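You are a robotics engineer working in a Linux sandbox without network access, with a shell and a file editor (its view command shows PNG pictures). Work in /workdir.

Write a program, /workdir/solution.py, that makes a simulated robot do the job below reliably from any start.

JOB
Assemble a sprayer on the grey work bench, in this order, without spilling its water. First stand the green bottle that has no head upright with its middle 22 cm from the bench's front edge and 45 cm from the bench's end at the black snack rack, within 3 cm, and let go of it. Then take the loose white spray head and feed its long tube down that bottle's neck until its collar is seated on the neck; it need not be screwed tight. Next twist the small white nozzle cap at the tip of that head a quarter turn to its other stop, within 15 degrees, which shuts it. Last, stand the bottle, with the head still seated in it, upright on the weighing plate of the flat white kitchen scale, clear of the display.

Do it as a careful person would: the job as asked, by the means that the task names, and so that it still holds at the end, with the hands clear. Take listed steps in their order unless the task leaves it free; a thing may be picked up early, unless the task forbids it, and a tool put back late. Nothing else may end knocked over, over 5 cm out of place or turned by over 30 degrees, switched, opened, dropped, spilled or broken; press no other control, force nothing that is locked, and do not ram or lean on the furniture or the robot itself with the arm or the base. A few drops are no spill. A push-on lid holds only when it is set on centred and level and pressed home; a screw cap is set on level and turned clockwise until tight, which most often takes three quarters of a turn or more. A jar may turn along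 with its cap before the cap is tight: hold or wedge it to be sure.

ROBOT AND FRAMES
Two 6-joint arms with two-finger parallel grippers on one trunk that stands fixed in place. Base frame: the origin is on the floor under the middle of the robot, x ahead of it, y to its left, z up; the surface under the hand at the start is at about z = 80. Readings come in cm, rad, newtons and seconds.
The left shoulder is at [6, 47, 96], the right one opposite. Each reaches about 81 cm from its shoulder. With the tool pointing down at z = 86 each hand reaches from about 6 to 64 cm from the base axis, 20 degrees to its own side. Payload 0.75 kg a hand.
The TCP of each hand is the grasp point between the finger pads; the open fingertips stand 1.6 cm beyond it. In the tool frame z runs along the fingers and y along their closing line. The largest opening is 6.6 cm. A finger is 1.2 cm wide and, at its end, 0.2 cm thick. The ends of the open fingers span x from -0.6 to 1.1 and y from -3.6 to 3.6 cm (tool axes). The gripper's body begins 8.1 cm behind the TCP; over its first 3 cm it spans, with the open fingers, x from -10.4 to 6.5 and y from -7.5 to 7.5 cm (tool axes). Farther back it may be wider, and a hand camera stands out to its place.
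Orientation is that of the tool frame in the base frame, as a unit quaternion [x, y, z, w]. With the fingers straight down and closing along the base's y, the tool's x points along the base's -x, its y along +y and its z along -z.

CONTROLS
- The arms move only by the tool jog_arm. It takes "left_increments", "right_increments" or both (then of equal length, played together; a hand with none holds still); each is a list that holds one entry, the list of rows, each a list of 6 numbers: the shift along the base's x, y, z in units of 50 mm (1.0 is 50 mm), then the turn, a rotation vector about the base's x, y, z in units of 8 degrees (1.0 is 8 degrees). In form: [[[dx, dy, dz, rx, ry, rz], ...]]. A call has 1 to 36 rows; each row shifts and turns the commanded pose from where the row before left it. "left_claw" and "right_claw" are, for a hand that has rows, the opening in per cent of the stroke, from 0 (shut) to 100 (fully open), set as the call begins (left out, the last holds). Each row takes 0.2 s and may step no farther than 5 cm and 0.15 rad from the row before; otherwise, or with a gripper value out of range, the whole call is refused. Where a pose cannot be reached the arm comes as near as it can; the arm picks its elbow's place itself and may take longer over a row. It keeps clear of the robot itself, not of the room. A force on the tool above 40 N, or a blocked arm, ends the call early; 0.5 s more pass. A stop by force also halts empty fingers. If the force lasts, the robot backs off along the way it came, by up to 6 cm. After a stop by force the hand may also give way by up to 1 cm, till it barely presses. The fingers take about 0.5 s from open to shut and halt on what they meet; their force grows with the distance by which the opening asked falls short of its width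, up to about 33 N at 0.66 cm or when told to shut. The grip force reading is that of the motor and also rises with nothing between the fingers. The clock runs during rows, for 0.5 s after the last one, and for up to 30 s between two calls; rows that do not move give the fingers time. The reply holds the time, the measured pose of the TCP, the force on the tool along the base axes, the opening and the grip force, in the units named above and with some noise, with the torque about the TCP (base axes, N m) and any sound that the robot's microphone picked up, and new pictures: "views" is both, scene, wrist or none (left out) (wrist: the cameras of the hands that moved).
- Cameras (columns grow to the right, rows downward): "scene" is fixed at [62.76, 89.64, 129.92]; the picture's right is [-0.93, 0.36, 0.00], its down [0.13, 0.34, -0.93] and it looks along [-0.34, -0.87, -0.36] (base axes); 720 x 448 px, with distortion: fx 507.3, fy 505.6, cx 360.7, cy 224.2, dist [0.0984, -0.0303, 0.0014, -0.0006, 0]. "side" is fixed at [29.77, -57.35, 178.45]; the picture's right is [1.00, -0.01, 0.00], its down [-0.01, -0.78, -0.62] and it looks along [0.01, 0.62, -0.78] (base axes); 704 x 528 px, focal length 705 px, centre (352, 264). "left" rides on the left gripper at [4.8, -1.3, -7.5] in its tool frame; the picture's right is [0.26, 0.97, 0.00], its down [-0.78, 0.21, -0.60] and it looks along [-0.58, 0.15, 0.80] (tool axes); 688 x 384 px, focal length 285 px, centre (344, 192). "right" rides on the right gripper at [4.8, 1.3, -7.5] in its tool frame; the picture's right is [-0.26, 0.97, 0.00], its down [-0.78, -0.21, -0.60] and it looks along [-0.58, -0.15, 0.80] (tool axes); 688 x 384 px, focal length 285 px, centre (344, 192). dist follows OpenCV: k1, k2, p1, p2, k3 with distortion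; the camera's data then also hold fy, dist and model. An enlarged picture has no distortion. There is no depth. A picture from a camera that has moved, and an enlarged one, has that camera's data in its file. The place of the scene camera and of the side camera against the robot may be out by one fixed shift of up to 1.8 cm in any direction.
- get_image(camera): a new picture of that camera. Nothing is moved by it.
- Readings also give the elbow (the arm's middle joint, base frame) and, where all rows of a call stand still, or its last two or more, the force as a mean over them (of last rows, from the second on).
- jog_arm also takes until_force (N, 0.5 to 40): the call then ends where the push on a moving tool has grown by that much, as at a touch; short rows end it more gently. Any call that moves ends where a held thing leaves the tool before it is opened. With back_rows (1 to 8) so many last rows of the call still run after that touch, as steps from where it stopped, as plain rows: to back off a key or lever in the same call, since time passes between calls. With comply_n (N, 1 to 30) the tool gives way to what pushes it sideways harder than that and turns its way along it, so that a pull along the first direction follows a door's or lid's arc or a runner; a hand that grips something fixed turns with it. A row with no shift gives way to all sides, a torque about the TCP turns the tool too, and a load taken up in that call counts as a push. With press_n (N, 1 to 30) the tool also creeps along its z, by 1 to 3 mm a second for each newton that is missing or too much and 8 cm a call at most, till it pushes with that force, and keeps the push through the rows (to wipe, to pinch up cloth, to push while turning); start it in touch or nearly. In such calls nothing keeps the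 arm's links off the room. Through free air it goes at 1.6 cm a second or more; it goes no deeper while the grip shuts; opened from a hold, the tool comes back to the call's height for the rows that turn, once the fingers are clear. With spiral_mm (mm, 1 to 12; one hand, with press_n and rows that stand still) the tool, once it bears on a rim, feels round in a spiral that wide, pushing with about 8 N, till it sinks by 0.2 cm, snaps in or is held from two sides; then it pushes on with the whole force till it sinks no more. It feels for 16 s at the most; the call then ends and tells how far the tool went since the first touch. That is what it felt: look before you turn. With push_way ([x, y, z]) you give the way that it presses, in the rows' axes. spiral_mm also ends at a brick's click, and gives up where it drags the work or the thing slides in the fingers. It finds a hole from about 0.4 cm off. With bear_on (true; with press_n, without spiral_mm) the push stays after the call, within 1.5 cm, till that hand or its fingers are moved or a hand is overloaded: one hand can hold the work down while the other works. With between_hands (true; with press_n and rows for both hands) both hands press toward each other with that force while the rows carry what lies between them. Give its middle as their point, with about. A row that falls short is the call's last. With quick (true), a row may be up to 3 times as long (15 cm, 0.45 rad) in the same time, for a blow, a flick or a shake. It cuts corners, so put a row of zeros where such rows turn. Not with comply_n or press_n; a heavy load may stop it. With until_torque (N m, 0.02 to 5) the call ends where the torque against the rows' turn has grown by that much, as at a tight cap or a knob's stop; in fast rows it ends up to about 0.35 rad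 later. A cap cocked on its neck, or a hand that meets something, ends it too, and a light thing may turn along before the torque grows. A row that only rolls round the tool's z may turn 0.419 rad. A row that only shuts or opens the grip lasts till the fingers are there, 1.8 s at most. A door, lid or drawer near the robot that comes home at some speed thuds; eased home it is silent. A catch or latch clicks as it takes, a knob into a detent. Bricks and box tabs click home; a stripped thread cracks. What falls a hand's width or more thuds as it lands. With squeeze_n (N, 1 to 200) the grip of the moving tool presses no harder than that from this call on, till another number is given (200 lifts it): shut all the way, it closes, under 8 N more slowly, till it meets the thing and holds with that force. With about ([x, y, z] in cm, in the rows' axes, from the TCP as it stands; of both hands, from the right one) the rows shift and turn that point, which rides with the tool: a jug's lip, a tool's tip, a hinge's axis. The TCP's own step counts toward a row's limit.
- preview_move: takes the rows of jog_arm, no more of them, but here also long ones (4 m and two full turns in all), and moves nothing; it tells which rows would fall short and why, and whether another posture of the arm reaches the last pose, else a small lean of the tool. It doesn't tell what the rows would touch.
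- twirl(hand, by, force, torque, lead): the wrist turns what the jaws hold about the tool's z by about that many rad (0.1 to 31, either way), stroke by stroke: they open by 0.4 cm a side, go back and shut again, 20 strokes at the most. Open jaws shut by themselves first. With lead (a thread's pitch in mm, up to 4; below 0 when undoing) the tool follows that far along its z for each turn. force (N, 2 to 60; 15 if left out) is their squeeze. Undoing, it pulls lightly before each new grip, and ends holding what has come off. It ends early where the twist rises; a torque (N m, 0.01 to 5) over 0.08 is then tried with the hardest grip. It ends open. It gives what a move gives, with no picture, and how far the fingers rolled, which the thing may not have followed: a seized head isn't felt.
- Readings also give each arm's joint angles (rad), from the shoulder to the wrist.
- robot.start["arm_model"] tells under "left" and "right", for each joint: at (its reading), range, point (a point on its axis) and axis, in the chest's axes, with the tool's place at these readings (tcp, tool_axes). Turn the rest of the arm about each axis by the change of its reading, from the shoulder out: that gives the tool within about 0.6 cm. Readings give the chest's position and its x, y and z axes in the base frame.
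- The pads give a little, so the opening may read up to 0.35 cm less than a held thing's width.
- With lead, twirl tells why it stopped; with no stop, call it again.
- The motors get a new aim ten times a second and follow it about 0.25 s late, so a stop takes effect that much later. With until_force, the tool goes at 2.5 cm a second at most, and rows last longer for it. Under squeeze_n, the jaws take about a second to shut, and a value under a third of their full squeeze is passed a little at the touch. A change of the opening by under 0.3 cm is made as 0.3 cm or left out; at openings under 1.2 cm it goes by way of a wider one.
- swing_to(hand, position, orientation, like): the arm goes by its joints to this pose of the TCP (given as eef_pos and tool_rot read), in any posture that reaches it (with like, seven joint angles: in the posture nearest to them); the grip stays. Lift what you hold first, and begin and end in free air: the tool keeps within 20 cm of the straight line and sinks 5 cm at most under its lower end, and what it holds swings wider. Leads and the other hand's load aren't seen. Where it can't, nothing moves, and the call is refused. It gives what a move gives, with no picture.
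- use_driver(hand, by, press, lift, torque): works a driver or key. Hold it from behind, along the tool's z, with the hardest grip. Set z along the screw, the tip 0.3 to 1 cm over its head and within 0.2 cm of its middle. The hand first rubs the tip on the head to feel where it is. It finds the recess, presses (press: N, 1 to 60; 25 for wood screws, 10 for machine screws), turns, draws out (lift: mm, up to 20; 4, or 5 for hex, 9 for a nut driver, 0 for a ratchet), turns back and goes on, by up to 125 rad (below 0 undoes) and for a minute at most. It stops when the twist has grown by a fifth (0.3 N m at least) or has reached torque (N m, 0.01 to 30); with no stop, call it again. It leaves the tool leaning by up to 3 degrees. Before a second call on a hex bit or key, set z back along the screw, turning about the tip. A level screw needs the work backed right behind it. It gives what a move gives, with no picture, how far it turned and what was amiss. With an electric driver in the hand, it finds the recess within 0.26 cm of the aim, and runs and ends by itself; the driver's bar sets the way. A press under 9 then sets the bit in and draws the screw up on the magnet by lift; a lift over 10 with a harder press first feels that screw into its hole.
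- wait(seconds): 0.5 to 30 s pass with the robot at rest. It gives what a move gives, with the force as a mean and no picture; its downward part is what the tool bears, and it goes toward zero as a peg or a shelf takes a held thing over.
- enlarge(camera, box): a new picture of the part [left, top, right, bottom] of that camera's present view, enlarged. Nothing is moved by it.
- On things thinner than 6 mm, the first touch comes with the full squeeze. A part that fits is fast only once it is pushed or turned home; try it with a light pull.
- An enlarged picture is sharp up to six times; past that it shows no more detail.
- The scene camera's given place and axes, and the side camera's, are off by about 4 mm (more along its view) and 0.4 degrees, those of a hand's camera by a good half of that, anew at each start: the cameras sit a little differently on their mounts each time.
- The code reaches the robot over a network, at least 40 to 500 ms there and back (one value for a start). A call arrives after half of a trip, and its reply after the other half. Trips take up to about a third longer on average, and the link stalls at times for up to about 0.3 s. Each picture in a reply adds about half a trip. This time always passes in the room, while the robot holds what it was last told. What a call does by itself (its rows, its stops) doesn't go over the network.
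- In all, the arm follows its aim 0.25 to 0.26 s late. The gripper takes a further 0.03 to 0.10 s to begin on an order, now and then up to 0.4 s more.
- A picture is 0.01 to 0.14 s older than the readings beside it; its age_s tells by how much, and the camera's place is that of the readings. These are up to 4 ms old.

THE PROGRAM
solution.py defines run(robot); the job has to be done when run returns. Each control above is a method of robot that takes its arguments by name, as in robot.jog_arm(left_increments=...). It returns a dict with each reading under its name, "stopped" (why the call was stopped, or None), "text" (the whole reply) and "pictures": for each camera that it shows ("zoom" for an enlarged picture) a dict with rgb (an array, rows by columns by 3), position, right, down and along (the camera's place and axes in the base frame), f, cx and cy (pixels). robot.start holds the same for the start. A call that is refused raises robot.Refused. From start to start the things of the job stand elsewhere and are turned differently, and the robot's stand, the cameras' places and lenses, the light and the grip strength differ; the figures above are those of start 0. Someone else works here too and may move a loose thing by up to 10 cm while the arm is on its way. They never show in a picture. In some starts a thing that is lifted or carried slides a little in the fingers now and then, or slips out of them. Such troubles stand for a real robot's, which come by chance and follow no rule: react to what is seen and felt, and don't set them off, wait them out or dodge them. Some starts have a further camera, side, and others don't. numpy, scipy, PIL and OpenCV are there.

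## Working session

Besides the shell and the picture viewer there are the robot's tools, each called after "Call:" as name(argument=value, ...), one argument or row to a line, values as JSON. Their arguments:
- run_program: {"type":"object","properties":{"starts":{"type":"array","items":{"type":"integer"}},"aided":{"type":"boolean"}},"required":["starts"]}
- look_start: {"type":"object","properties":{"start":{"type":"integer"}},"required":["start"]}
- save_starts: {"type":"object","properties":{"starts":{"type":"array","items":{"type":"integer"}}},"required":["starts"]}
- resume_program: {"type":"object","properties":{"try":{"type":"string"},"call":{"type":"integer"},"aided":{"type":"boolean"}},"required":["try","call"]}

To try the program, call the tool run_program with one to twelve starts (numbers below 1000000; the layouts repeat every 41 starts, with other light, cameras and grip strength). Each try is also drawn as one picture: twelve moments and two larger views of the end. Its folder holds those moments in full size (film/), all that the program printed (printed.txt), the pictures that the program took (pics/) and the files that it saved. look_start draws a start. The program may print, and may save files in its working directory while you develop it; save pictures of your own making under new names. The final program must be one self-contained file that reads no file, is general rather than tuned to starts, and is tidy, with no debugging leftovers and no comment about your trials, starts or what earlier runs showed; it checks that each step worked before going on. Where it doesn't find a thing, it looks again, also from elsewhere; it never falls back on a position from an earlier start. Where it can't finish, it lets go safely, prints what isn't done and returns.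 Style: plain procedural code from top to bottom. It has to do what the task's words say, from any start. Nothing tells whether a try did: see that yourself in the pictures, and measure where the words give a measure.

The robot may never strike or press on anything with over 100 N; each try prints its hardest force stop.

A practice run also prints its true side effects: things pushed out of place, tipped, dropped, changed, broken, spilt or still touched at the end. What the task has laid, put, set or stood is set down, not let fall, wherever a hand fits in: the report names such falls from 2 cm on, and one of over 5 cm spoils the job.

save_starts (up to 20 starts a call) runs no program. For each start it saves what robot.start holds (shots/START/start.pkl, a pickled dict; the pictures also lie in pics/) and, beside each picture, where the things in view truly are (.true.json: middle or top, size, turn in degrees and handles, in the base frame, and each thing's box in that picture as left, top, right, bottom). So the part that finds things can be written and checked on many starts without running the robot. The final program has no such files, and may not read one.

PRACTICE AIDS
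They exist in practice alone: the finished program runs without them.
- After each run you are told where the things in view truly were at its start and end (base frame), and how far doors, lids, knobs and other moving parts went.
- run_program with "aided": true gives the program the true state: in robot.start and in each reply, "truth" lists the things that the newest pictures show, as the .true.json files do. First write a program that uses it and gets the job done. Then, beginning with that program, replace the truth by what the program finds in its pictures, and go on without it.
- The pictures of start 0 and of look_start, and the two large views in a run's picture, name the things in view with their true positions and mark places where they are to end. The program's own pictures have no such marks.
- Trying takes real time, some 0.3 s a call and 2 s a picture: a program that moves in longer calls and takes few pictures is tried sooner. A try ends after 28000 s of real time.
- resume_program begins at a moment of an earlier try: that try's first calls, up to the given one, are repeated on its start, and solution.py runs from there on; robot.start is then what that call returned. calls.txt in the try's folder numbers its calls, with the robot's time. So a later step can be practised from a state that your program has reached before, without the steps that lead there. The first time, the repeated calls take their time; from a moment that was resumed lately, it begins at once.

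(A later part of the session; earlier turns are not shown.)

```bash
cd /workdir; mkdir -p dev; cat > dev/summ.py <<'E'
import json,glob,pickle,os
import numpy as np
for s in range(46):
    if not os.path.exists(f'shots/{s}/start.pkl'): continue
    d=pickle.load(open(f'shots/{s}/start.pkl','rb'))
    T={}
    for f in glob.glob(f'shots/{s}/pics/*.true.json'):
        for t in json.load(open(f))['things']: T[t['name']]=t
    b=T.get('green spray bottle',{}); h=T.get('hooded spray head',{}); n=T.get("green bottle's nozzle",{}); p=T.get('kitchen scale pan',{}); st=T.get("strip for the arms' bases",{})
    print(s,'B',b.get('centre'),b.get('size'),b.get('yaw'),b.get('tilt'),'H',h.get('centre'),h.get('yaw'),h.get('tilt'),'N',n.get('centre'),n.get('axis'),n.get('now'),'P',p.get('top'),p.get('yaw'),'S',st.get('top'),st.get('yaw'),[k for k in T if k not in ('green spray bottle','hooded spray head',"green bottle's nozzle",'kitchen scale pan',"strip for the arms' bases",'trigger','kitchen scale tare button')])
for s in range(46):
    if not os.path.exists(f'shots/{s}/start.pkl'): continue
    d=pickle.load(open(f'shots/{s}/start.pkl','rb'))
    P=d['pictures']
    print(s,d['left_eef_pos'],d['right_eef_pos'],d['chest position'],P['scene']['position'],P['scene']['along'],P['scene']['f'],P['scene']['rgb'].shape,P['side']['position'] if 'side' in P else None,P['side']['along'] if 'side' in P else None,P['left']['f'])
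E
python3 dev/summ.py
```

```text
0 B [54.6, 16.8, 87.1] [8.3, 8.3, 14.2] 36.0 0 H [30.2, 41.7, 82.5] -94.0 75 N [29.7, 35.4, 89.6] [0.02, 0.26, 0.97] 90.0 P [41.3, -12.0, 81.8] -90.0 S [40.0, -19.0, 80.0] -90.0 []
2 B [61.6, 6.9, 87.1] [8.3, 8.3, 14.2] 156.0 0 H [29.6, 22.2, 89.6] 101.0 178 N [30.6, 17.3, 81.4] [0.18, -0.98, -0.03] 90.0 P [40.1, -22.0, 81.8] -90.0 S [40.0, -29.0, 80.0] -90.0 ['kitchen scale']
3 B [61.0, 10.2, 87.1] [8.3, 8.3, 14.2] -44.0 0 H [31.3, 35.2, 82.5] -93.0 75 N [31.0, 28.9, 89.6] [0.01, 0.26, 0.97] 90.0 P [42.6, -17.0, 81.8] -90.0 S [40.0, -24.0, 80.0] -90.0 ['kitchen scale']
4 B [58.1, 11.1, 87.1] [8.3, 8.3, 14.2] -116.0 0 H [28.0, 35.4, 82.5] -90.0 75 N [28.0, 29.1, 89.6] [0.0, 0.26, 0.97] 90.0 P [39.3, -17.0, 81.8] -90.0 S [35.0, -24.0, 80.0] -90.0 ['kitchen scale']
5 B [53.3, 18.6, 87.1] [8.3, 8.3, 14.2] -85.0 0 H [24.7, 40.6, 82.5] -91.0 75 N [24.6, 34.2, 89.6] [0.01, 0.26, 0.97] 90.0 P [36.9, -12.0, 81.8] -90.0 S [35.0, -19.0, 80.0] -90.0 ['sponge']
6 B [65.1, 11.3, 87.1] [8.3, 8.3, 14.2] 151.0 0 H [51.2, 36.3, 82.5] -90.0 75 N [51.2, 30.0, 89.6] [0.0, 0.26, 0.97] 90.0 P [62.3, -17.0, 81.8] -90.0 S [40.0, -24.0, 80.0] -90.0 []
7 B [73.3, 15.8, 87.1] [8.3, 8.3, 14.2] 105.0 0 H [40.9, 40.5, 82.5] -89.0 75 N [41.0, 34.1, 89.6] [0.0, 0.26, 0.97] 90.0 P [52.6, -12.0, 81.8] -90.0 S [35.0, -19.0, 80.0] -90.0 ['sponge']
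8 B [66.1, 9.8, 87.1] [8.3, 8.3, 14.2] 135.0 0 H [56.3, 34.4, 82.7] -97.0 77 N [55.4, 27.9, 89.7] [0.03, 0.23, 0.97] 90.0 P [67.4, -17.0, 81.8] -90.0 S [40.0, -24.0, 80.0] -90.0 []
9 B [59.4, 12.8, 87.1] [8.3, 8.3, 14.2] -39.0 0 H [29.0, 35.0, 82.5] -86.0 75 N [29.5, 28.7, 89.6] [-0.02, 0.26, 0.97] 90.0 P [41.0, -17.0, 81.8] -90.0 S [35.0, -24.0, 80.0] -90.0 []
10 B [62.3, 13.8, 87.1] [8.3, 8.3, 14.2] -81.0 0 H [33.1, 36.4, 82.5] -89.0 75 N [33.3, 30.1, 89.6] [-0.01, 0.26, 0.97] 90.0 P [45.8, -15.4, 81.8] -90.0 S [35.0, -19.0, 80.0] -90.0 ['kitchen scale']
11 B [62.3, 14.4, 87.1] [8.3, 8.3, 14.2] 169.0 0 H [28.0, 39.1, 82.5] -89.0 75 N [28.2, 32.8, 89.6] [-0.01, 0.26, 0.97] 90.0 P [40.5, -12.0, 81.8] -90.0 S [40.0, -19.0, 80.0] -90.0 ['kitchen scale']
12 B [67.8, 13.0, 87.1] [8.3, 8.3, 14.2] 35.0 0 H [47.3, 35.0, 82.5] -89.0 75 N [47.5, 28.7, 89.6] [-0.01, 0.26, 0.97] 90.0 P [59.1, -17.0, 81.8] -90.0 S [35.0, -24.0, 80.0] -90.0 ['kitchen scale']
13 B [74.1, 19.5, 87.1] [8.3, 8.3, 14.2] -47.0 0 H [39.4, 40.4, 82.5] -82.0 75 N [40.4, 34.2, 89.6] [-0.04, 0.26, 0.97] 90.0 P [52.1, -12.0, 81.8] -90.0 S [35.0, -19.0, 80.0] -90.0 ['kitchen scale', 'cleaning cloth']
14 B [70.5, 19.7, 87.1] [8.3, 8.3, 14.2] -158.0 0 H [43.8, 33.2, 89.6] 118.0 171 N [45.6, 29.7, 81.0] [0.46, -0.87, -0.15] 90.0 P [55.3, -12.0, 81.8] -90.0 S [35.0, -19.0, 80.0] -90.0 ['sponge']
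15 B [68.7, 14.3, 87.1] [8.3, 8.3, 14.2] -70.0 0 H [38.0, 41.3, 82.5] -92.0 75 N [37.8, 35.0, 89.6] [0.01, 0.26, 0.97] 90.0 P [48.5, -12.0, 81.8] -90.0 S [35.0, -19.0, 80.0] -90.0 ['kitchen scale']
16 B [59.9, 13.2, 87.1] [8.3, 8.3, 14.2] -72.0 0 H [49.5, 34.9, 89.4] 100.0 175 N [50.6, 29.1, 81.9] [0.18, -0.98, 0.09] 90.0 P [61.0, -12.0, 81.8] -90.0 S [35.0, -19.0, 80.0] -90.0 ['kitchen scale']
17 B [59.0, 13.0, 87.1] [8.3, 8.3, 14.2] -154.0 0 H [27.7, 40.5, 82.5] -86.0 75 N [28.1, 34.1, 89.6] [-0.02, 0.26, 0.97] 90.0 P [40.6, -12.0, 81.8] -90.0 S [35.0, -19.0, 80.0] -90.0 ['sponge']
18 B [62.4, 13.9, 87.1] [8.3, 8.3, 14.2] 44.0 0 H [51.0, 35.4, 82.5] -88.0 75 N [51.2, 29.1, 89.6] [-0.01, 0.26, 0.97] 90.0 P [63.1, -17.0, 81.8] -90.0 S [40.0, -24.0, 80.0] -90.0 []
19 B [55.6, 14.7, 87.1] [8.3, 8.3, 14.2] 175.0 0 H [30.2, 39.6, 82.5] -94.0 75 N [29.8, 33.3, 89.6] [0.02, 0.26, 0.97] 90.0 P [41.7, -12.0, 81.8] -90.0 S [35.0, -19.0, 80.0] -90.0 ['sponge']
20 B [56.5, 13.5, 87.1] [8.3, 8.3, 14.2] -153.0 0 H [42.7, 35.1, 82.5] -93.0 75 N [42.3, 28.8, 89.6] [0.01, 0.26, 0.97] 90.0 P [53.9, -17.0, 81.8] -90.0 S [35.0, -24.0, 80.0] -90.0 ['kitchen scale']
21 B [64.9, 13.8, 87.1] [8.3, 8.3, 14.2] -120.0 0 H [45.2, 40.8, 82.5] -81.0 75 N [46.2, 34.6, 89.6] [-0.04, 0.26, 0.97] 90.0 P [58.3, -12.0, 81.8] -90.0 S [35.0, -19.0, 80.0] -90.0 ['sponge']
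22 B [69.1, 15.3, 87.1] [8.3, 8.3, 14.2] 39.0 0 H [42.1, 41.2, 82.0] 160.0 94 N [44.4, 32.0, 81.3] [0.94, -0.34, -0.01] 90.0 P [47.9, -12.0, 81.8] -90.0 S [45.0, -19.0, 80.0] -90.0 ['kitchen scale']
23 B [69.5, 13.7, 87.1] [8.3, 8.3, 14.2] 102.0 0 H [39.5, 28.3, 89.4] 78.0 175 N [38.3, 22.5, 81.9] [-0.21, -0.97, 0.09] 90.0 P [49.9, -17.0, 81.8] -90.0 S [35.0, -24.0, 80.0] -90.0 ['kitchen scale']
24 B [50.8, 5.1, 87.1] [8.3, 8.3, 14.2] 100.0 0 H [28.4, 31.0, 82.5] -90.0 75 N [28.4, 24.7, 89.6] [0.0, 0.26, 0.97] 90.0 P [39.7, -22.0, 81.8] -90.0 S [35.0, -29.0, 80.0] -90.0 ['kitchen scale']
25 B [59.1, 9.5, 87.1] [8.3, 8.3, 14.2] -172.0 0 H [32.3, 36.0, 82.5] -90.0 75 N [32.3, 29.7, 89.6] [0.0, 0.26, 0.97] 90.0 P [43.4, -17.0, 81.8] -90.0 S [40.0, -24.0, 80.0] -90.0 []
26 B [65.1, 12.5, 87.1] [8.3, 8.3, 14.2] -157.0 0 H [48.1, 36.1, 82.5] -95.0 75 N [47.5, 29.8, 89.6] [0.02, 0.26, 0.97] 90.0 P [57.6, -17.0, 81.8] -90.0 S [40.0, -24.0, 80.0] -90.0 ['kitchen scale']
27 B [65.5, 16.0, 87.1] [8.3, 8.3, 14.2] 6.0 0 H [46.8, 40.3, 82.5] -82.0 75 N [47.6, 34.0, 89.6] [-0.03, 0.26, 0.97] 90.0 P [59.3, -12.0, 81.8] -90.0 S [35.0, -19.0, 80.0] -90.0 ['sponge']
28 B [67.9, 19.9, 87.1] [8.3, 8.3, 14.2] 42.0 0 H [52.2, 38.3, 82.5] -79.0 75 N [52.5, 32.0, 89.7] [-0.05, 0.26, 0.96] 90.0 P [64.3, -12.0, 81.8] -90.0 S [35.0, -19.0, 80.0] -90.0 []
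29 B [52.9, 13.8, 87.1] [8.3, 8.3, 14.2] -120.0 0 H [26.1, 37.6, 82.5] -91.0 75 N [26.0, 31.3, 89.6] [0.0, 0.26, 0.97] 90.0 P [37.1, -17.0, 81.8] -90.0 S [35.0, -24.0, 80.0] -90.0 []
30 B [66.1, 13.8, 87.1] [8.3, 8.3, 14.2] -144.0 0 H [31.9, 35.9, 82.5] -88.0 75 N [32.1, 29.6, 89.6] [-0.01, 0.26, 0.97] 90.0 P [44.0, -17.0, 81.8] -90.0 S [40.0, -24.0, 80.0] -90.0 ['kitchen scale']
31 B [70.4, 18.1, 87.1] [8.3, 8.3, 14.2] 57.0 0 H [48.8, 41.7, 82.5] -94.0 75 N [48.3, 35.4, 89.6] [0.02, 0.26, 0.97] 90.0 P [59.9, -12.0, 81.8] -90.0 S [35.0, -19.0, 80.0] -90.0 ['sponge']
32 B [54.8, 4.3, 87.1] [8.3, 8.3, 14.2] -173.0 0 H [25.6, 30.2, 82.5] -83.0 75 N [26.4, 23.9, 89.6] [-0.03, 0.26, 0.97] 90.0 P [38.1, -22.0, 81.8] -90.0 S [35.0, -29.0, 80.0] -90.0 ['kitchen scale']
33 B [68.2, 14.7, 87.1] [8.3, 8.3, 14.2] 52.0 0 H [36.6, 35.5, 82.5] -91.0 75 N [36.5, 29.2, 89.6] [0.0, 0.26, 0.97] 90.0 P [49.0, -17.0, 81.8] -90.0 S [45.0, -24.0, 80.0] -90.0 ['kitchen scale']
34 B [60.2, 9.4, 87.1] [8.3, 8.3, 14.2] -137.0 0 H [28.8, 34.7, 82.5] -92.0 75 N [28.6, 28.4, 89.6] [0.01, 0.26, 0.97] 90.0 P [40.4, -17.0, 81.8] -90.0 S [40.0, -24.0, 80.0] -90.0 []
35 B [55.2, 3.7, 87.1] [8.3, 8.3, 14.2] 168.0 0 H [27.3, 30.0, 82.5] -89.0 75 N [27.5, 23.6, 89.6] [-0.01, 0.26, 0.97] 90.0 P [39.1, -22.0, 81.8] -90.0 S [35.0, -29.0, 80.0] -90.0 ['kitchen scale']
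36 B [67.8, 11.7, 87.1] [8.3, 8.3, 14.2] -150.0 0 H [35.1, 35.1, 82.5] -86.0 75 N [35.6, 28.8, 89.6] [-0.02, 0.26, 0.97] 90.0 P [48.2, -17.0, 81.8] -90.0 S [45.0, -24.0, 80.0] -90.0 ['kitchen scale']
37 B [68.6, 14.8, 87.1] [8.3, 8.3, 14.2] 10.0 0 H [53.3, 36.0, 82.5] -85.0 75 N [53.9, 29.7, 89.6] [-0.02, 0.26, 0.97] 90.0 P [66.0, -17.0, 81.8] -90.0 S [45.0, -24.0, 80.0] -90.0 []
38 B [67.0, 15.1, 87.1] [8.3, 8.3, 14.2] 40.0 0 H [46.3, 40.3, 82.5] -89.0 75 N [46.5, 34.0, 89.6] [-0.01, 0.26, 0.97] 90.0 P [58.1, -12.0, 81.8] -90.0 S [35.0, -19.0, 80.0] -90.0 ['sponge']
39 B [60.7, 11.4, 87.1] [8.3, 8.3, 14.2] -58.0 0 H [54.2, 32.2, 82.0] 136.0 94 N [52.5, 22.8, 81.3] [0.72, -0.69, -0.01] 90.0 P [58.3, -17.0, 81.8] -90.0 S [40.0, -24.0, 80.0] -90.0 ['kitchen scale']
40 B [60.1, 15.4, 87.1] [8.3, 8.3, 14.2] -115.0 0 H [29.3, 40.1, 82.5] -85.0 75 N [29.9, 33.8, 89.6] [-0.02, 0.26, 0.97] 90.0 P [42.9, -12.0, 81.8] -90.0 S [40.0, -19.0, 80.0] -90.0 []
41 B [54.6, 16.8, 87.1] [8.3, 8.3, 14.2] 36.0 0 H [30.6, 41.4, 82.5] -91.0 75 N [30.5, 35.1, 89.6] [0.0, 0.26, 0.97] 90.0 P [41.3, -12.0, 81.8] -90.0 S [40.0, -19.0, 80.0] -90.0 []
42 B [57.5, 8.6, 87.1] [8.3, 8.3, 14.2] 175.0 0 H [32.9, 36.2, 82.5] -90.0 75 N [32.9, 29.9, 89.6] [0.0, 0.26, 0.97] 90.0 P [43.8, -17.0, 81.8] -90.0 S [40.0, -24.0, 80.0] -90.0 ['kitchen scale']
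43 B [61.6, 6.9, 87.1] [8.3, 8.3, 14.2] 156.0 0 H [27.5, 29.9, 82.5] -89.0 75 N [27.7, 23.5, 89.6] [-0.01, 0.26, 0.97] 90.0 P [40.1, -22.0, 81.8] -90.0 S [40.0, -29.0, 80.0] -90.0 ['kitchen scale']
44 B [61.0, 10.2, 87.1] [8.3, 8.3, 14.2] -44.0 0 H [31.2, 36.6, 82.5] -88.0 75 N [31.5, 30.3, 89.6] [-0.01, 0.26, 0.97] 90.0 P [42.6, -17.0, 81.8] -90.0 S [40.0, -24.0, 80.0] -90.0 ['kitchen scale']
45 B [58.1, 11.1, 87.1] [8.3, 8.3, 14.2] -116.0 0 H [27.0, 34.8, 82.5] -90.0 75 N [27.0, 28.5, 89.6] [0.0, 0.26, 0.97] 90.0 P [39.3, -17.0, 81.8] -90.0 S [35.0, -24.0, 80.0] -90.0 []
0 [27.93, 21.9, 112.87] [30.0, -47.09, 115.73] [-0.01, 0.01, 96.0] [ 62.76  89.64 129.92] [-0.3375 -0.8683 -0.3634] 507.3 (448, 720, 3) [ 29.77 -57.35 178.45] [ 0.005   0.623  -0.7822] 285.4
2 [26.85, 11.06, 115.26] [28.36, -6.34, 112.73] [0.01, -0.01, 96.0] [ 41.48 -80.93 117.15] [-0.0708  0.9681 -0.2404] 462.0 (448, 720, 3) [ 68.63  59.14 147.33] [-0.385  -0.7226 -0.5742] 285.4
3 [29.15, 20.17, 112.8] [28.63, -5.33, 113.05] [0.02, -0.0, 96.01] [ 73.5  -59.76 139.38] [-0.4482  0.7209 -0.5286] 443.6 (448, 720, 3) [-20.26 -95.58 212.38] [ 0.3465  0.6345 -0.6909] 285.4
4 [32.13, 26.88, 112.9] [27.96, -7.9, 112.73] [0.01, -0.01, 96.0] [-39.68  53.44 123.18] [ 0.7631 -0.5776 -0.29  ] 589.4 (448, 720, 3) [ 77.93 -25.13 169.91] [-0.4909  0.2843 -0.8236] 285.4
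5 [30.84, 28.35, 116.63] [30.05, -47.01, 115.78] [0.02, -0.01, 96.0] [ 77.84 -76.81 126.9 ] [-0.5551  0.7792 -0.291 ] 567.7 (448, 720, 3) [ 30.04 -63.21 173.38] [-0.0243  0.68   -0.7328] 285.4
6 [29.04, 20.37, 112.82] [30.01, -47.02, 115.77] [-0.0, -0.03, 96.0] [ 60.85 -88.26 135.52] [-0.2437  0.8843 -0.3984] 521.5 (448, 720, 3) [  42.92 -141.24  198.02] [ 0.0269  0.8217 -0.5694] 285.4
7 [30.89, 28.33, 117.62] [29.99, -47.02, 115.71] [-0.01, 0.02, 96.0] [  63.93 -119.1   152.27] [-0.1484  0.9081 -0.3916] 589.4 (448, 720, 3) [ 52.31  83.4  155.59] [-0.0436 -0.7306 -0.6814] 285.4
8 [29.8, 19.18, 112.9] [27.36, -9.73, 112.76] [-0.0, -0.0, 96.0] [ 77.97 -71.69 133.35] [-0.3481  0.8239 -0.4473] 426.5 (448, 720, 3) [  6.58 -87.19 172.81] [ 0.4442  0.6977 -0.5621] 285.4
9 [30.3, 18.32, 112.84] [30.01, -47.06, 115.74] [0.02, -0.0, 96.0] [ 85.41 -75.42 125.91] [-0.6009  0.7443 -0.2916] 544.4 (448, 720, 3) [ 47.11 -54.36 178.98] [-0.1183  0.5411 -0.8326] 285.4
10 [29.57, 19.66, 112.86] [28.47, -5.8, 112.7] [-0.02, -0.0, 96.0] [ 24.86 -71.71 123.75] [ 0.1934  0.932  -0.3065] 475.3 (448, 720, 3) [  37.41 -124.16  192.26] [-0.0035  0.8055 -0.5926] 285.4
11 [29.0, 20.39, 112.78] [28.72, -4.75, 112.75] [-0.0, 0.01, 96.01] [ 74.83 -59.67 121.76] [-0.5051  0.8095 -0.2991] 433.9 (448, 720, 3) [ 54.28  81.41 154.32] [-0.1404 -0.7373 -0.6608] 285.4
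12 [27.71, 22.16, 112.88] [28.16, -7.06, 112.73] [-0.02, 0.0, 96.01] [ 43.6  -74.91 129.43] [ 0.0177  0.9259 -0.3775] 457.8 (448, 720, 3) [ 75.87 -37.55 173.56] [-0.2929  0.4201 -0.8589] 285.4
13 [35.08, 34.39, 112.89] [29.0, -4.16, 112.62] [-0.0, 0.01, 96.0] [ 73.54 -62.11 131.85] [-0.3339  0.837  -0.4335] 426.7 (448, 720, 3) [ 66.83 -60.09 197.3 ] [-0.1483  0.5285 -0.8359] 285.4
14 [29.24, 20.04, 112.89] [30.03, -46.98, 115.77] [0.0, 0.0, 96.01] [ 70.89 -88.67 125.26] [-0.3417  0.9001 -0.2702] 577.5 (448, 720, 3) [ 31.06 -63.92 169.77] [ 0.1234  0.7199 -0.683 ] 285.4
15 [29.45, 19.67, 112.81] [28.38, -6.07, 112.68] [-0.02, -0.0, 96.01] [ 84.13 -93.19 139.96] [-0.3585  0.8581 -0.3676] 589.4 (448, 720, 3) [  57.68 -106.19  209.63] [-0.0952  0.695  -0.7126] 285.4
16 [30.23, 18.64, 112.76] [28.57, -5.28, 112.71] [0.0, -0.02, 96.0] [ 65.78 -72.92 120.18] [-0.2559  0.9265 -0.2757] 457.8 (448, 720, 3) [ 28.28 -45.92 169.8 ] [ 0.2953  0.5816 -0.758 ] 285.4
17 [31.9, 27.11, 112.87] [30.0, -46.95, 115.8] [0.0, -0.01, 96.02] [ 43.11 -90.76 125.59] [-0.0867  0.9603 -0.265 ] 589.4 (448, 720, 3) [ 28.33 -57.31 179.  ] [ 0.0357  0.6167 -0.7864] 285.4
18 [30.94, 17.22, 112.83] [28.42, -6.17, 112.68] [-0.01, -0.02, 96.0] [ 60.73 -76.48 125.38] [-0.1501  0.9284 -0.34  ] 450.3 (448, 720, 3) [  7.37  68.11 162.31] [ 0.412  -0.6135 -0.6737] 285.4
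19 [31.97, 27.04, 112.84] [30.03, -46.99, 115.71] [0.0, -0.01, 96.01] [ 75.39 -74.51 141.58] [-0.4981  0.7387 -0.4541] 555.4 (448, 720, 3) [-29.52  28.58 169.53] [ 0.6283 -0.3197 -0.7093] 285.4
20 [29.13, 20.17, 112.89] [28.39, -6.03, 112.65] [0.0, 0.01, 96.0] [ 43.5  -72.98 136.99] [-0.0415  0.8838 -0.4661] 445.4 (448, 720, 3) [  42.39 -123.86  199.66] [-0.0214  0.7778 -0.6281] 285.4
21 [28.06, 21.7, 115.92] [30.0, -46.98, 115.72] [0.02, -0.0, 96.0] [ 63.51 -86.38 136.67] [-0.2855  0.8733 -0.3948] 550.5 (448, 720, 3) [   4.61 -120.23  216.67] [ 0.2379  0.7213 -0.6504] 285.4
22 [28.57, 21.03, 114.95] [28.58, -5.0, 112.7] [-0.01, -0.02, 96.02] [ 48.44  97.78 132.9 ] [-0.0535 -0.905  -0.4221] 453.6 (448, 720, 3) [ 92.04 -54.14 190.89] [-0.3968  0.4805 -0.7821] 285.4
23 [29.78, 19.3, 112.76] [28.55, -5.42, 112.63] [-0.0, -0.0, 96.0] [ 18.28  81.06 120.83] [ 0.2873 -0.9279 -0.2377] 529.0 (448, 720, 3) [ 81.2  -25.89 171.12] [-0.403   0.3228 -0.8564] 285.4
24 [30.28, 18.5, 112.79] [27.95, -7.86, 112.75] [0.01, -0.0, 96.0] [ 70.61 -70.35 122.05] [-0.5084  0.8031 -0.3107] 429.3 (448, 720, 3) [-52.03  64.77 176.49] [ 0.623  -0.5161 -0.5879] 285.4
25 [28.63, 20.98, 112.95] [30.02, -46.97, 115.71] [0.01, -0.01, 95.99] [ 69.16 -80.05 137.49] [-0.406   0.8081 -0.4268] 527.3 (448, 720, 3) [ 91.53 -16.46 176.48] [-0.6107  0.0903 -0.7867] 285.4
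26 [30.94, 17.36, 112.8] [27.97, -7.85, 112.72] [-0.02, -0.0, 96.01] [ 26.59 -68.64 139.3 ] [ 0.2336  0.8549 -0.4633] 480.9 (448, 720, 3) [ 80.28 -29.5  176.1 ] [-0.3572  0.3162 -0.8789] 285.4
27 [27.7, 22.16, 112.86] [30.0, -47.05, 115.73] [0.0, -0.01, 96.01] [ 60.47 -84.05 143.22] [-0.2487  0.852  -0.4607] 541.0 (448, 720, 3) [  22.07 -135.91  202.26] [ 0.1315  0.8079 -0.5744] 285.4
28 [31.85, 27.12, 112.87] [28.39, -5.99, 112.7] [-0.02, 0.03, 95.98] [ 73.84 -67.12 133.05] [-0.2978  0.848  -0.4384] 429.1 (448, 720, 3) [ 80.5  -52.69 205.26] [-0.2223  0.4267 -0.8767] 285.4
29 [28.16, 21.58, 112.86] [30.03, -46.98, 115.76] [-0.0, 0.0, 96.0] [  1.83 -85.01 129.29] [ 0.3698  0.879  -0.301 ] 589.4 (448, 720, 3) [ 82.07 -52.42 161.25] [-0.5756  0.4714 -0.6682] 285.4
30 [29.43, 19.77, 112.89] [28.6, -5.21, 112.76] [-0.01, 0.0, 96.0] [ 83.94 -60.44 125.72] [-0.5498  0.7588 -0.349 ] 439.2 (448, 720, 3) [ 79.66 -60.21 194.66] [-0.3134  0.494  -0.811 ] 285.4
31 [30.05, 18.93, 112.87] [30.06, -46.97, 115.74] [0.02, 0.01, 96.02] [ 12.31  89.92 127.17] [ 0.3638 -0.8724 -0.3265] 505.9 (448, 720, 3) [ 81.32 -68.62 161.71] [-0.4188  0.6296 -0.6544] 285.4
32 [31.2, 16.83, 112.82] [26.99, -10.68, 112.75] [-0.01, 0.0, 95.99] [  75.14 -106.6   123.34] [-0.3829  0.8991 -0.2122] 589.4 (448, 720, 3) [ 73.07 -49.91 156.71] [-0.4674  0.5184 -0.7161] 285.4
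33 [29.31, 19.98, 112.88] [28.34, -6.32, 112.75] [-0.0, 0.0, 95.99] [ 59.14 -70.68 129.88] [-0.2054  0.8899 -0.4074] 426.6 (448, 720, 3) [ 93.43 -18.25 169.24] [-0.5796  0.2432 -0.7778] 285.4
34 [30.91, 17.44, 112.81] [30.05, -47.03, 115.76] [0.01, -0.0, 96.0] [ -6.97 -79.86 126.6 ] [ 0.5045  0.8196 -0.2714] 589.4 (448, 720, 3) [ 75.18 -51.6  170.39] [-0.3975  0.5209 -0.7554] 285.4
35 [26.48, 11.79, 114.78] [27.96, -7.78, 112.81] [0.01, -0.0, 96.0] [ 68.54 -67.75 133.83] [-0.4467  0.7667 -0.4611] 432.9 (448, 720, 3) [ 63.93  74.86 146.26] [-0.3344 -0.7694 -0.5442] 285.4
36 [30.09, 18.81, 112.8] [28.43, -5.92, 112.7] [0.0, -0.01, 96.01] [ 75.29  83.13 138.89] [-0.3582 -0.8177 -0.4505] 571.7 (448, 720, 3) [ 85.45 -51.44 147.27] [-0.4941  0.6114 -0.6181] 285.4
37 [28.9, 20.63, 112.8] [28.49, -5.64, 112.72] [-0.02, 0.0, 96.0] [ 29.38 -74.71 123.74] [ 0.3189  0.907  -0.275 ] 537.4 (448, 720, 3) [ 86.76 -45.18 165.88] [-0.3659  0.4891 -0.7918] 285.4
38 [29.57, 19.58, 112.82] [29.98, -47.0, 115.75] [0.01, 0.0, 95.99] [ 59.09 -88.64 134.44] [-0.218   0.9058 -0.3633] 565.2 (448, 720, 3) [ 60.72 -81.53 204.67] [-0.1345  0.5905 -0.7958] 285.4
39 [29.09, 20.32, 116.35] [28.1, -7.33, 112.69] [0.01, 0.01, 96.0] [ 10.11  88.75 121.6 ] [ 0.3734 -0.8913 -0.2572] 524.6 (448, 720, 3) [ 90.84 -26.9  170.38] [-0.4914  0.2923 -0.8204] 285.4
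40 [29.58, 29.66, 118.17] [30.05, -47.03, 115.77] [0.01, 0.01, 95.98] [ 62.3  -87.95 121.45] [-0.3051  0.9245 -0.2283] 587.9 (448, 720, 3) [ 90.86 -41.71 169.18] [-0.5371  0.4496 -0.7137] 285.4
41 [29.87, 29.42, 117.84] [30.02, -47.06, 115.73] [0.02, -0.01, 95.99] [  70.77 -119.94  127.16] [-0.2853  0.9361 -0.2055] 589.4 (448, 720, 3) [ 77.69 -62.51 157.81] [-0.5085  0.5936 -0.6238] 285.4
42 [31.0, 17.24, 112.83] [28.53, -5.63, 112.75] [0.01, 0.01, 96.01] [ 66.18 -63.89 138.55] [-0.3793  0.7658 -0.5193] 432.6 (448, 720, 3) [  87.16 -112.39  197.35] [-0.3213  0.6958 -0.6423] 285.4
43 [30.65, 17.79, 112.86] [27.67, -8.8, 112.79] [-0.01, -0.01, 96.0] [  86.67 -101.54  129.46] [-0.4421  0.8557 -0.2688] 589.4 (448, 720, 3) [ 68.77  71.3  149.18] [-0.3563 -0.7343 -0.5778] 285.4
44 [29.77, 19.3, 112.81] [27.95, -8.06, 112.72] [-0.0, 0.0, 96.0] [  52.37 -107.42  129.09] [-0.1355  0.955  -0.2639] 589.4 (448, 720, 3) [ 86.98 -25.88 165.48] [-0.5625  0.2913 -0.7738] 285.4
45 [30.37, 18.32, 112.83] [30.02, -46.99, 115.73] [0.01, -0.0, 96.0] [-39.66  49.82 129.03] [ 0.7621 -0.538  -0.3602] 587.0 (448, 720, 3) [ 74.35 -98.81 175.22] [-0.3097  0.7385 -0.5989] 285.4
```

```bash
cd /workdir; cat > dev/mont.py <<'E'
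import cv2,sys,numpy as np
def mont(files,out,cols=3,w=660,labels=None):
    ims=[]
    for i,f in enumerate(files):
        im=cv2.imread(f) if isinstance(f,str) else f
        h=int(im.shape[0]*w/im.shape[1])
        im=cv2.resize(im,(w,h),interpolation=cv2.INTER_AREA if w<im.shape[1] else cv2.INTER_CUBIC)
        lab=labels[i] if labels else (f[-40:] if isinstance(f,str) else str(i))
        cv2.putText(im,lab,(5,15),0,0.5,(0,255,255),1)
        ims.append(im)
    H=max(i.shape[0] for i in ims)
    ims=[np.pad(i,((0,H-i.shape[0]),(0,0),(0,0))) for i in ims]
    while len(ims)%cols: ims.append(np.zeros_like(ims[0]))
    cv2.imwrite(out,np.vstack([np.hstack(ims[i:i+cols]) for i in range(0,len(ims),cols)]))
if __name__=='__main__':
    mont(sys.argv[4:],sys.argv[1],int(sys.argv[2]),int(sys.argv[3]))
E
python3 dev/mont.py pics/m1.png 3 660 shots/{0,2,14,16,22,23,39,8,28}/pics/000_scene.png
python3 dev/mont.py pics/m2.png 3 660 shots/{0,2,14,16,22,23,39,8,28}/pics/000_side.png
python3 dev/mont.py pics/m3.png 3 660 shots/{0,2,14,16,22,23,39,8,28}/pics/000_left.png
```

```text
(no output)
```

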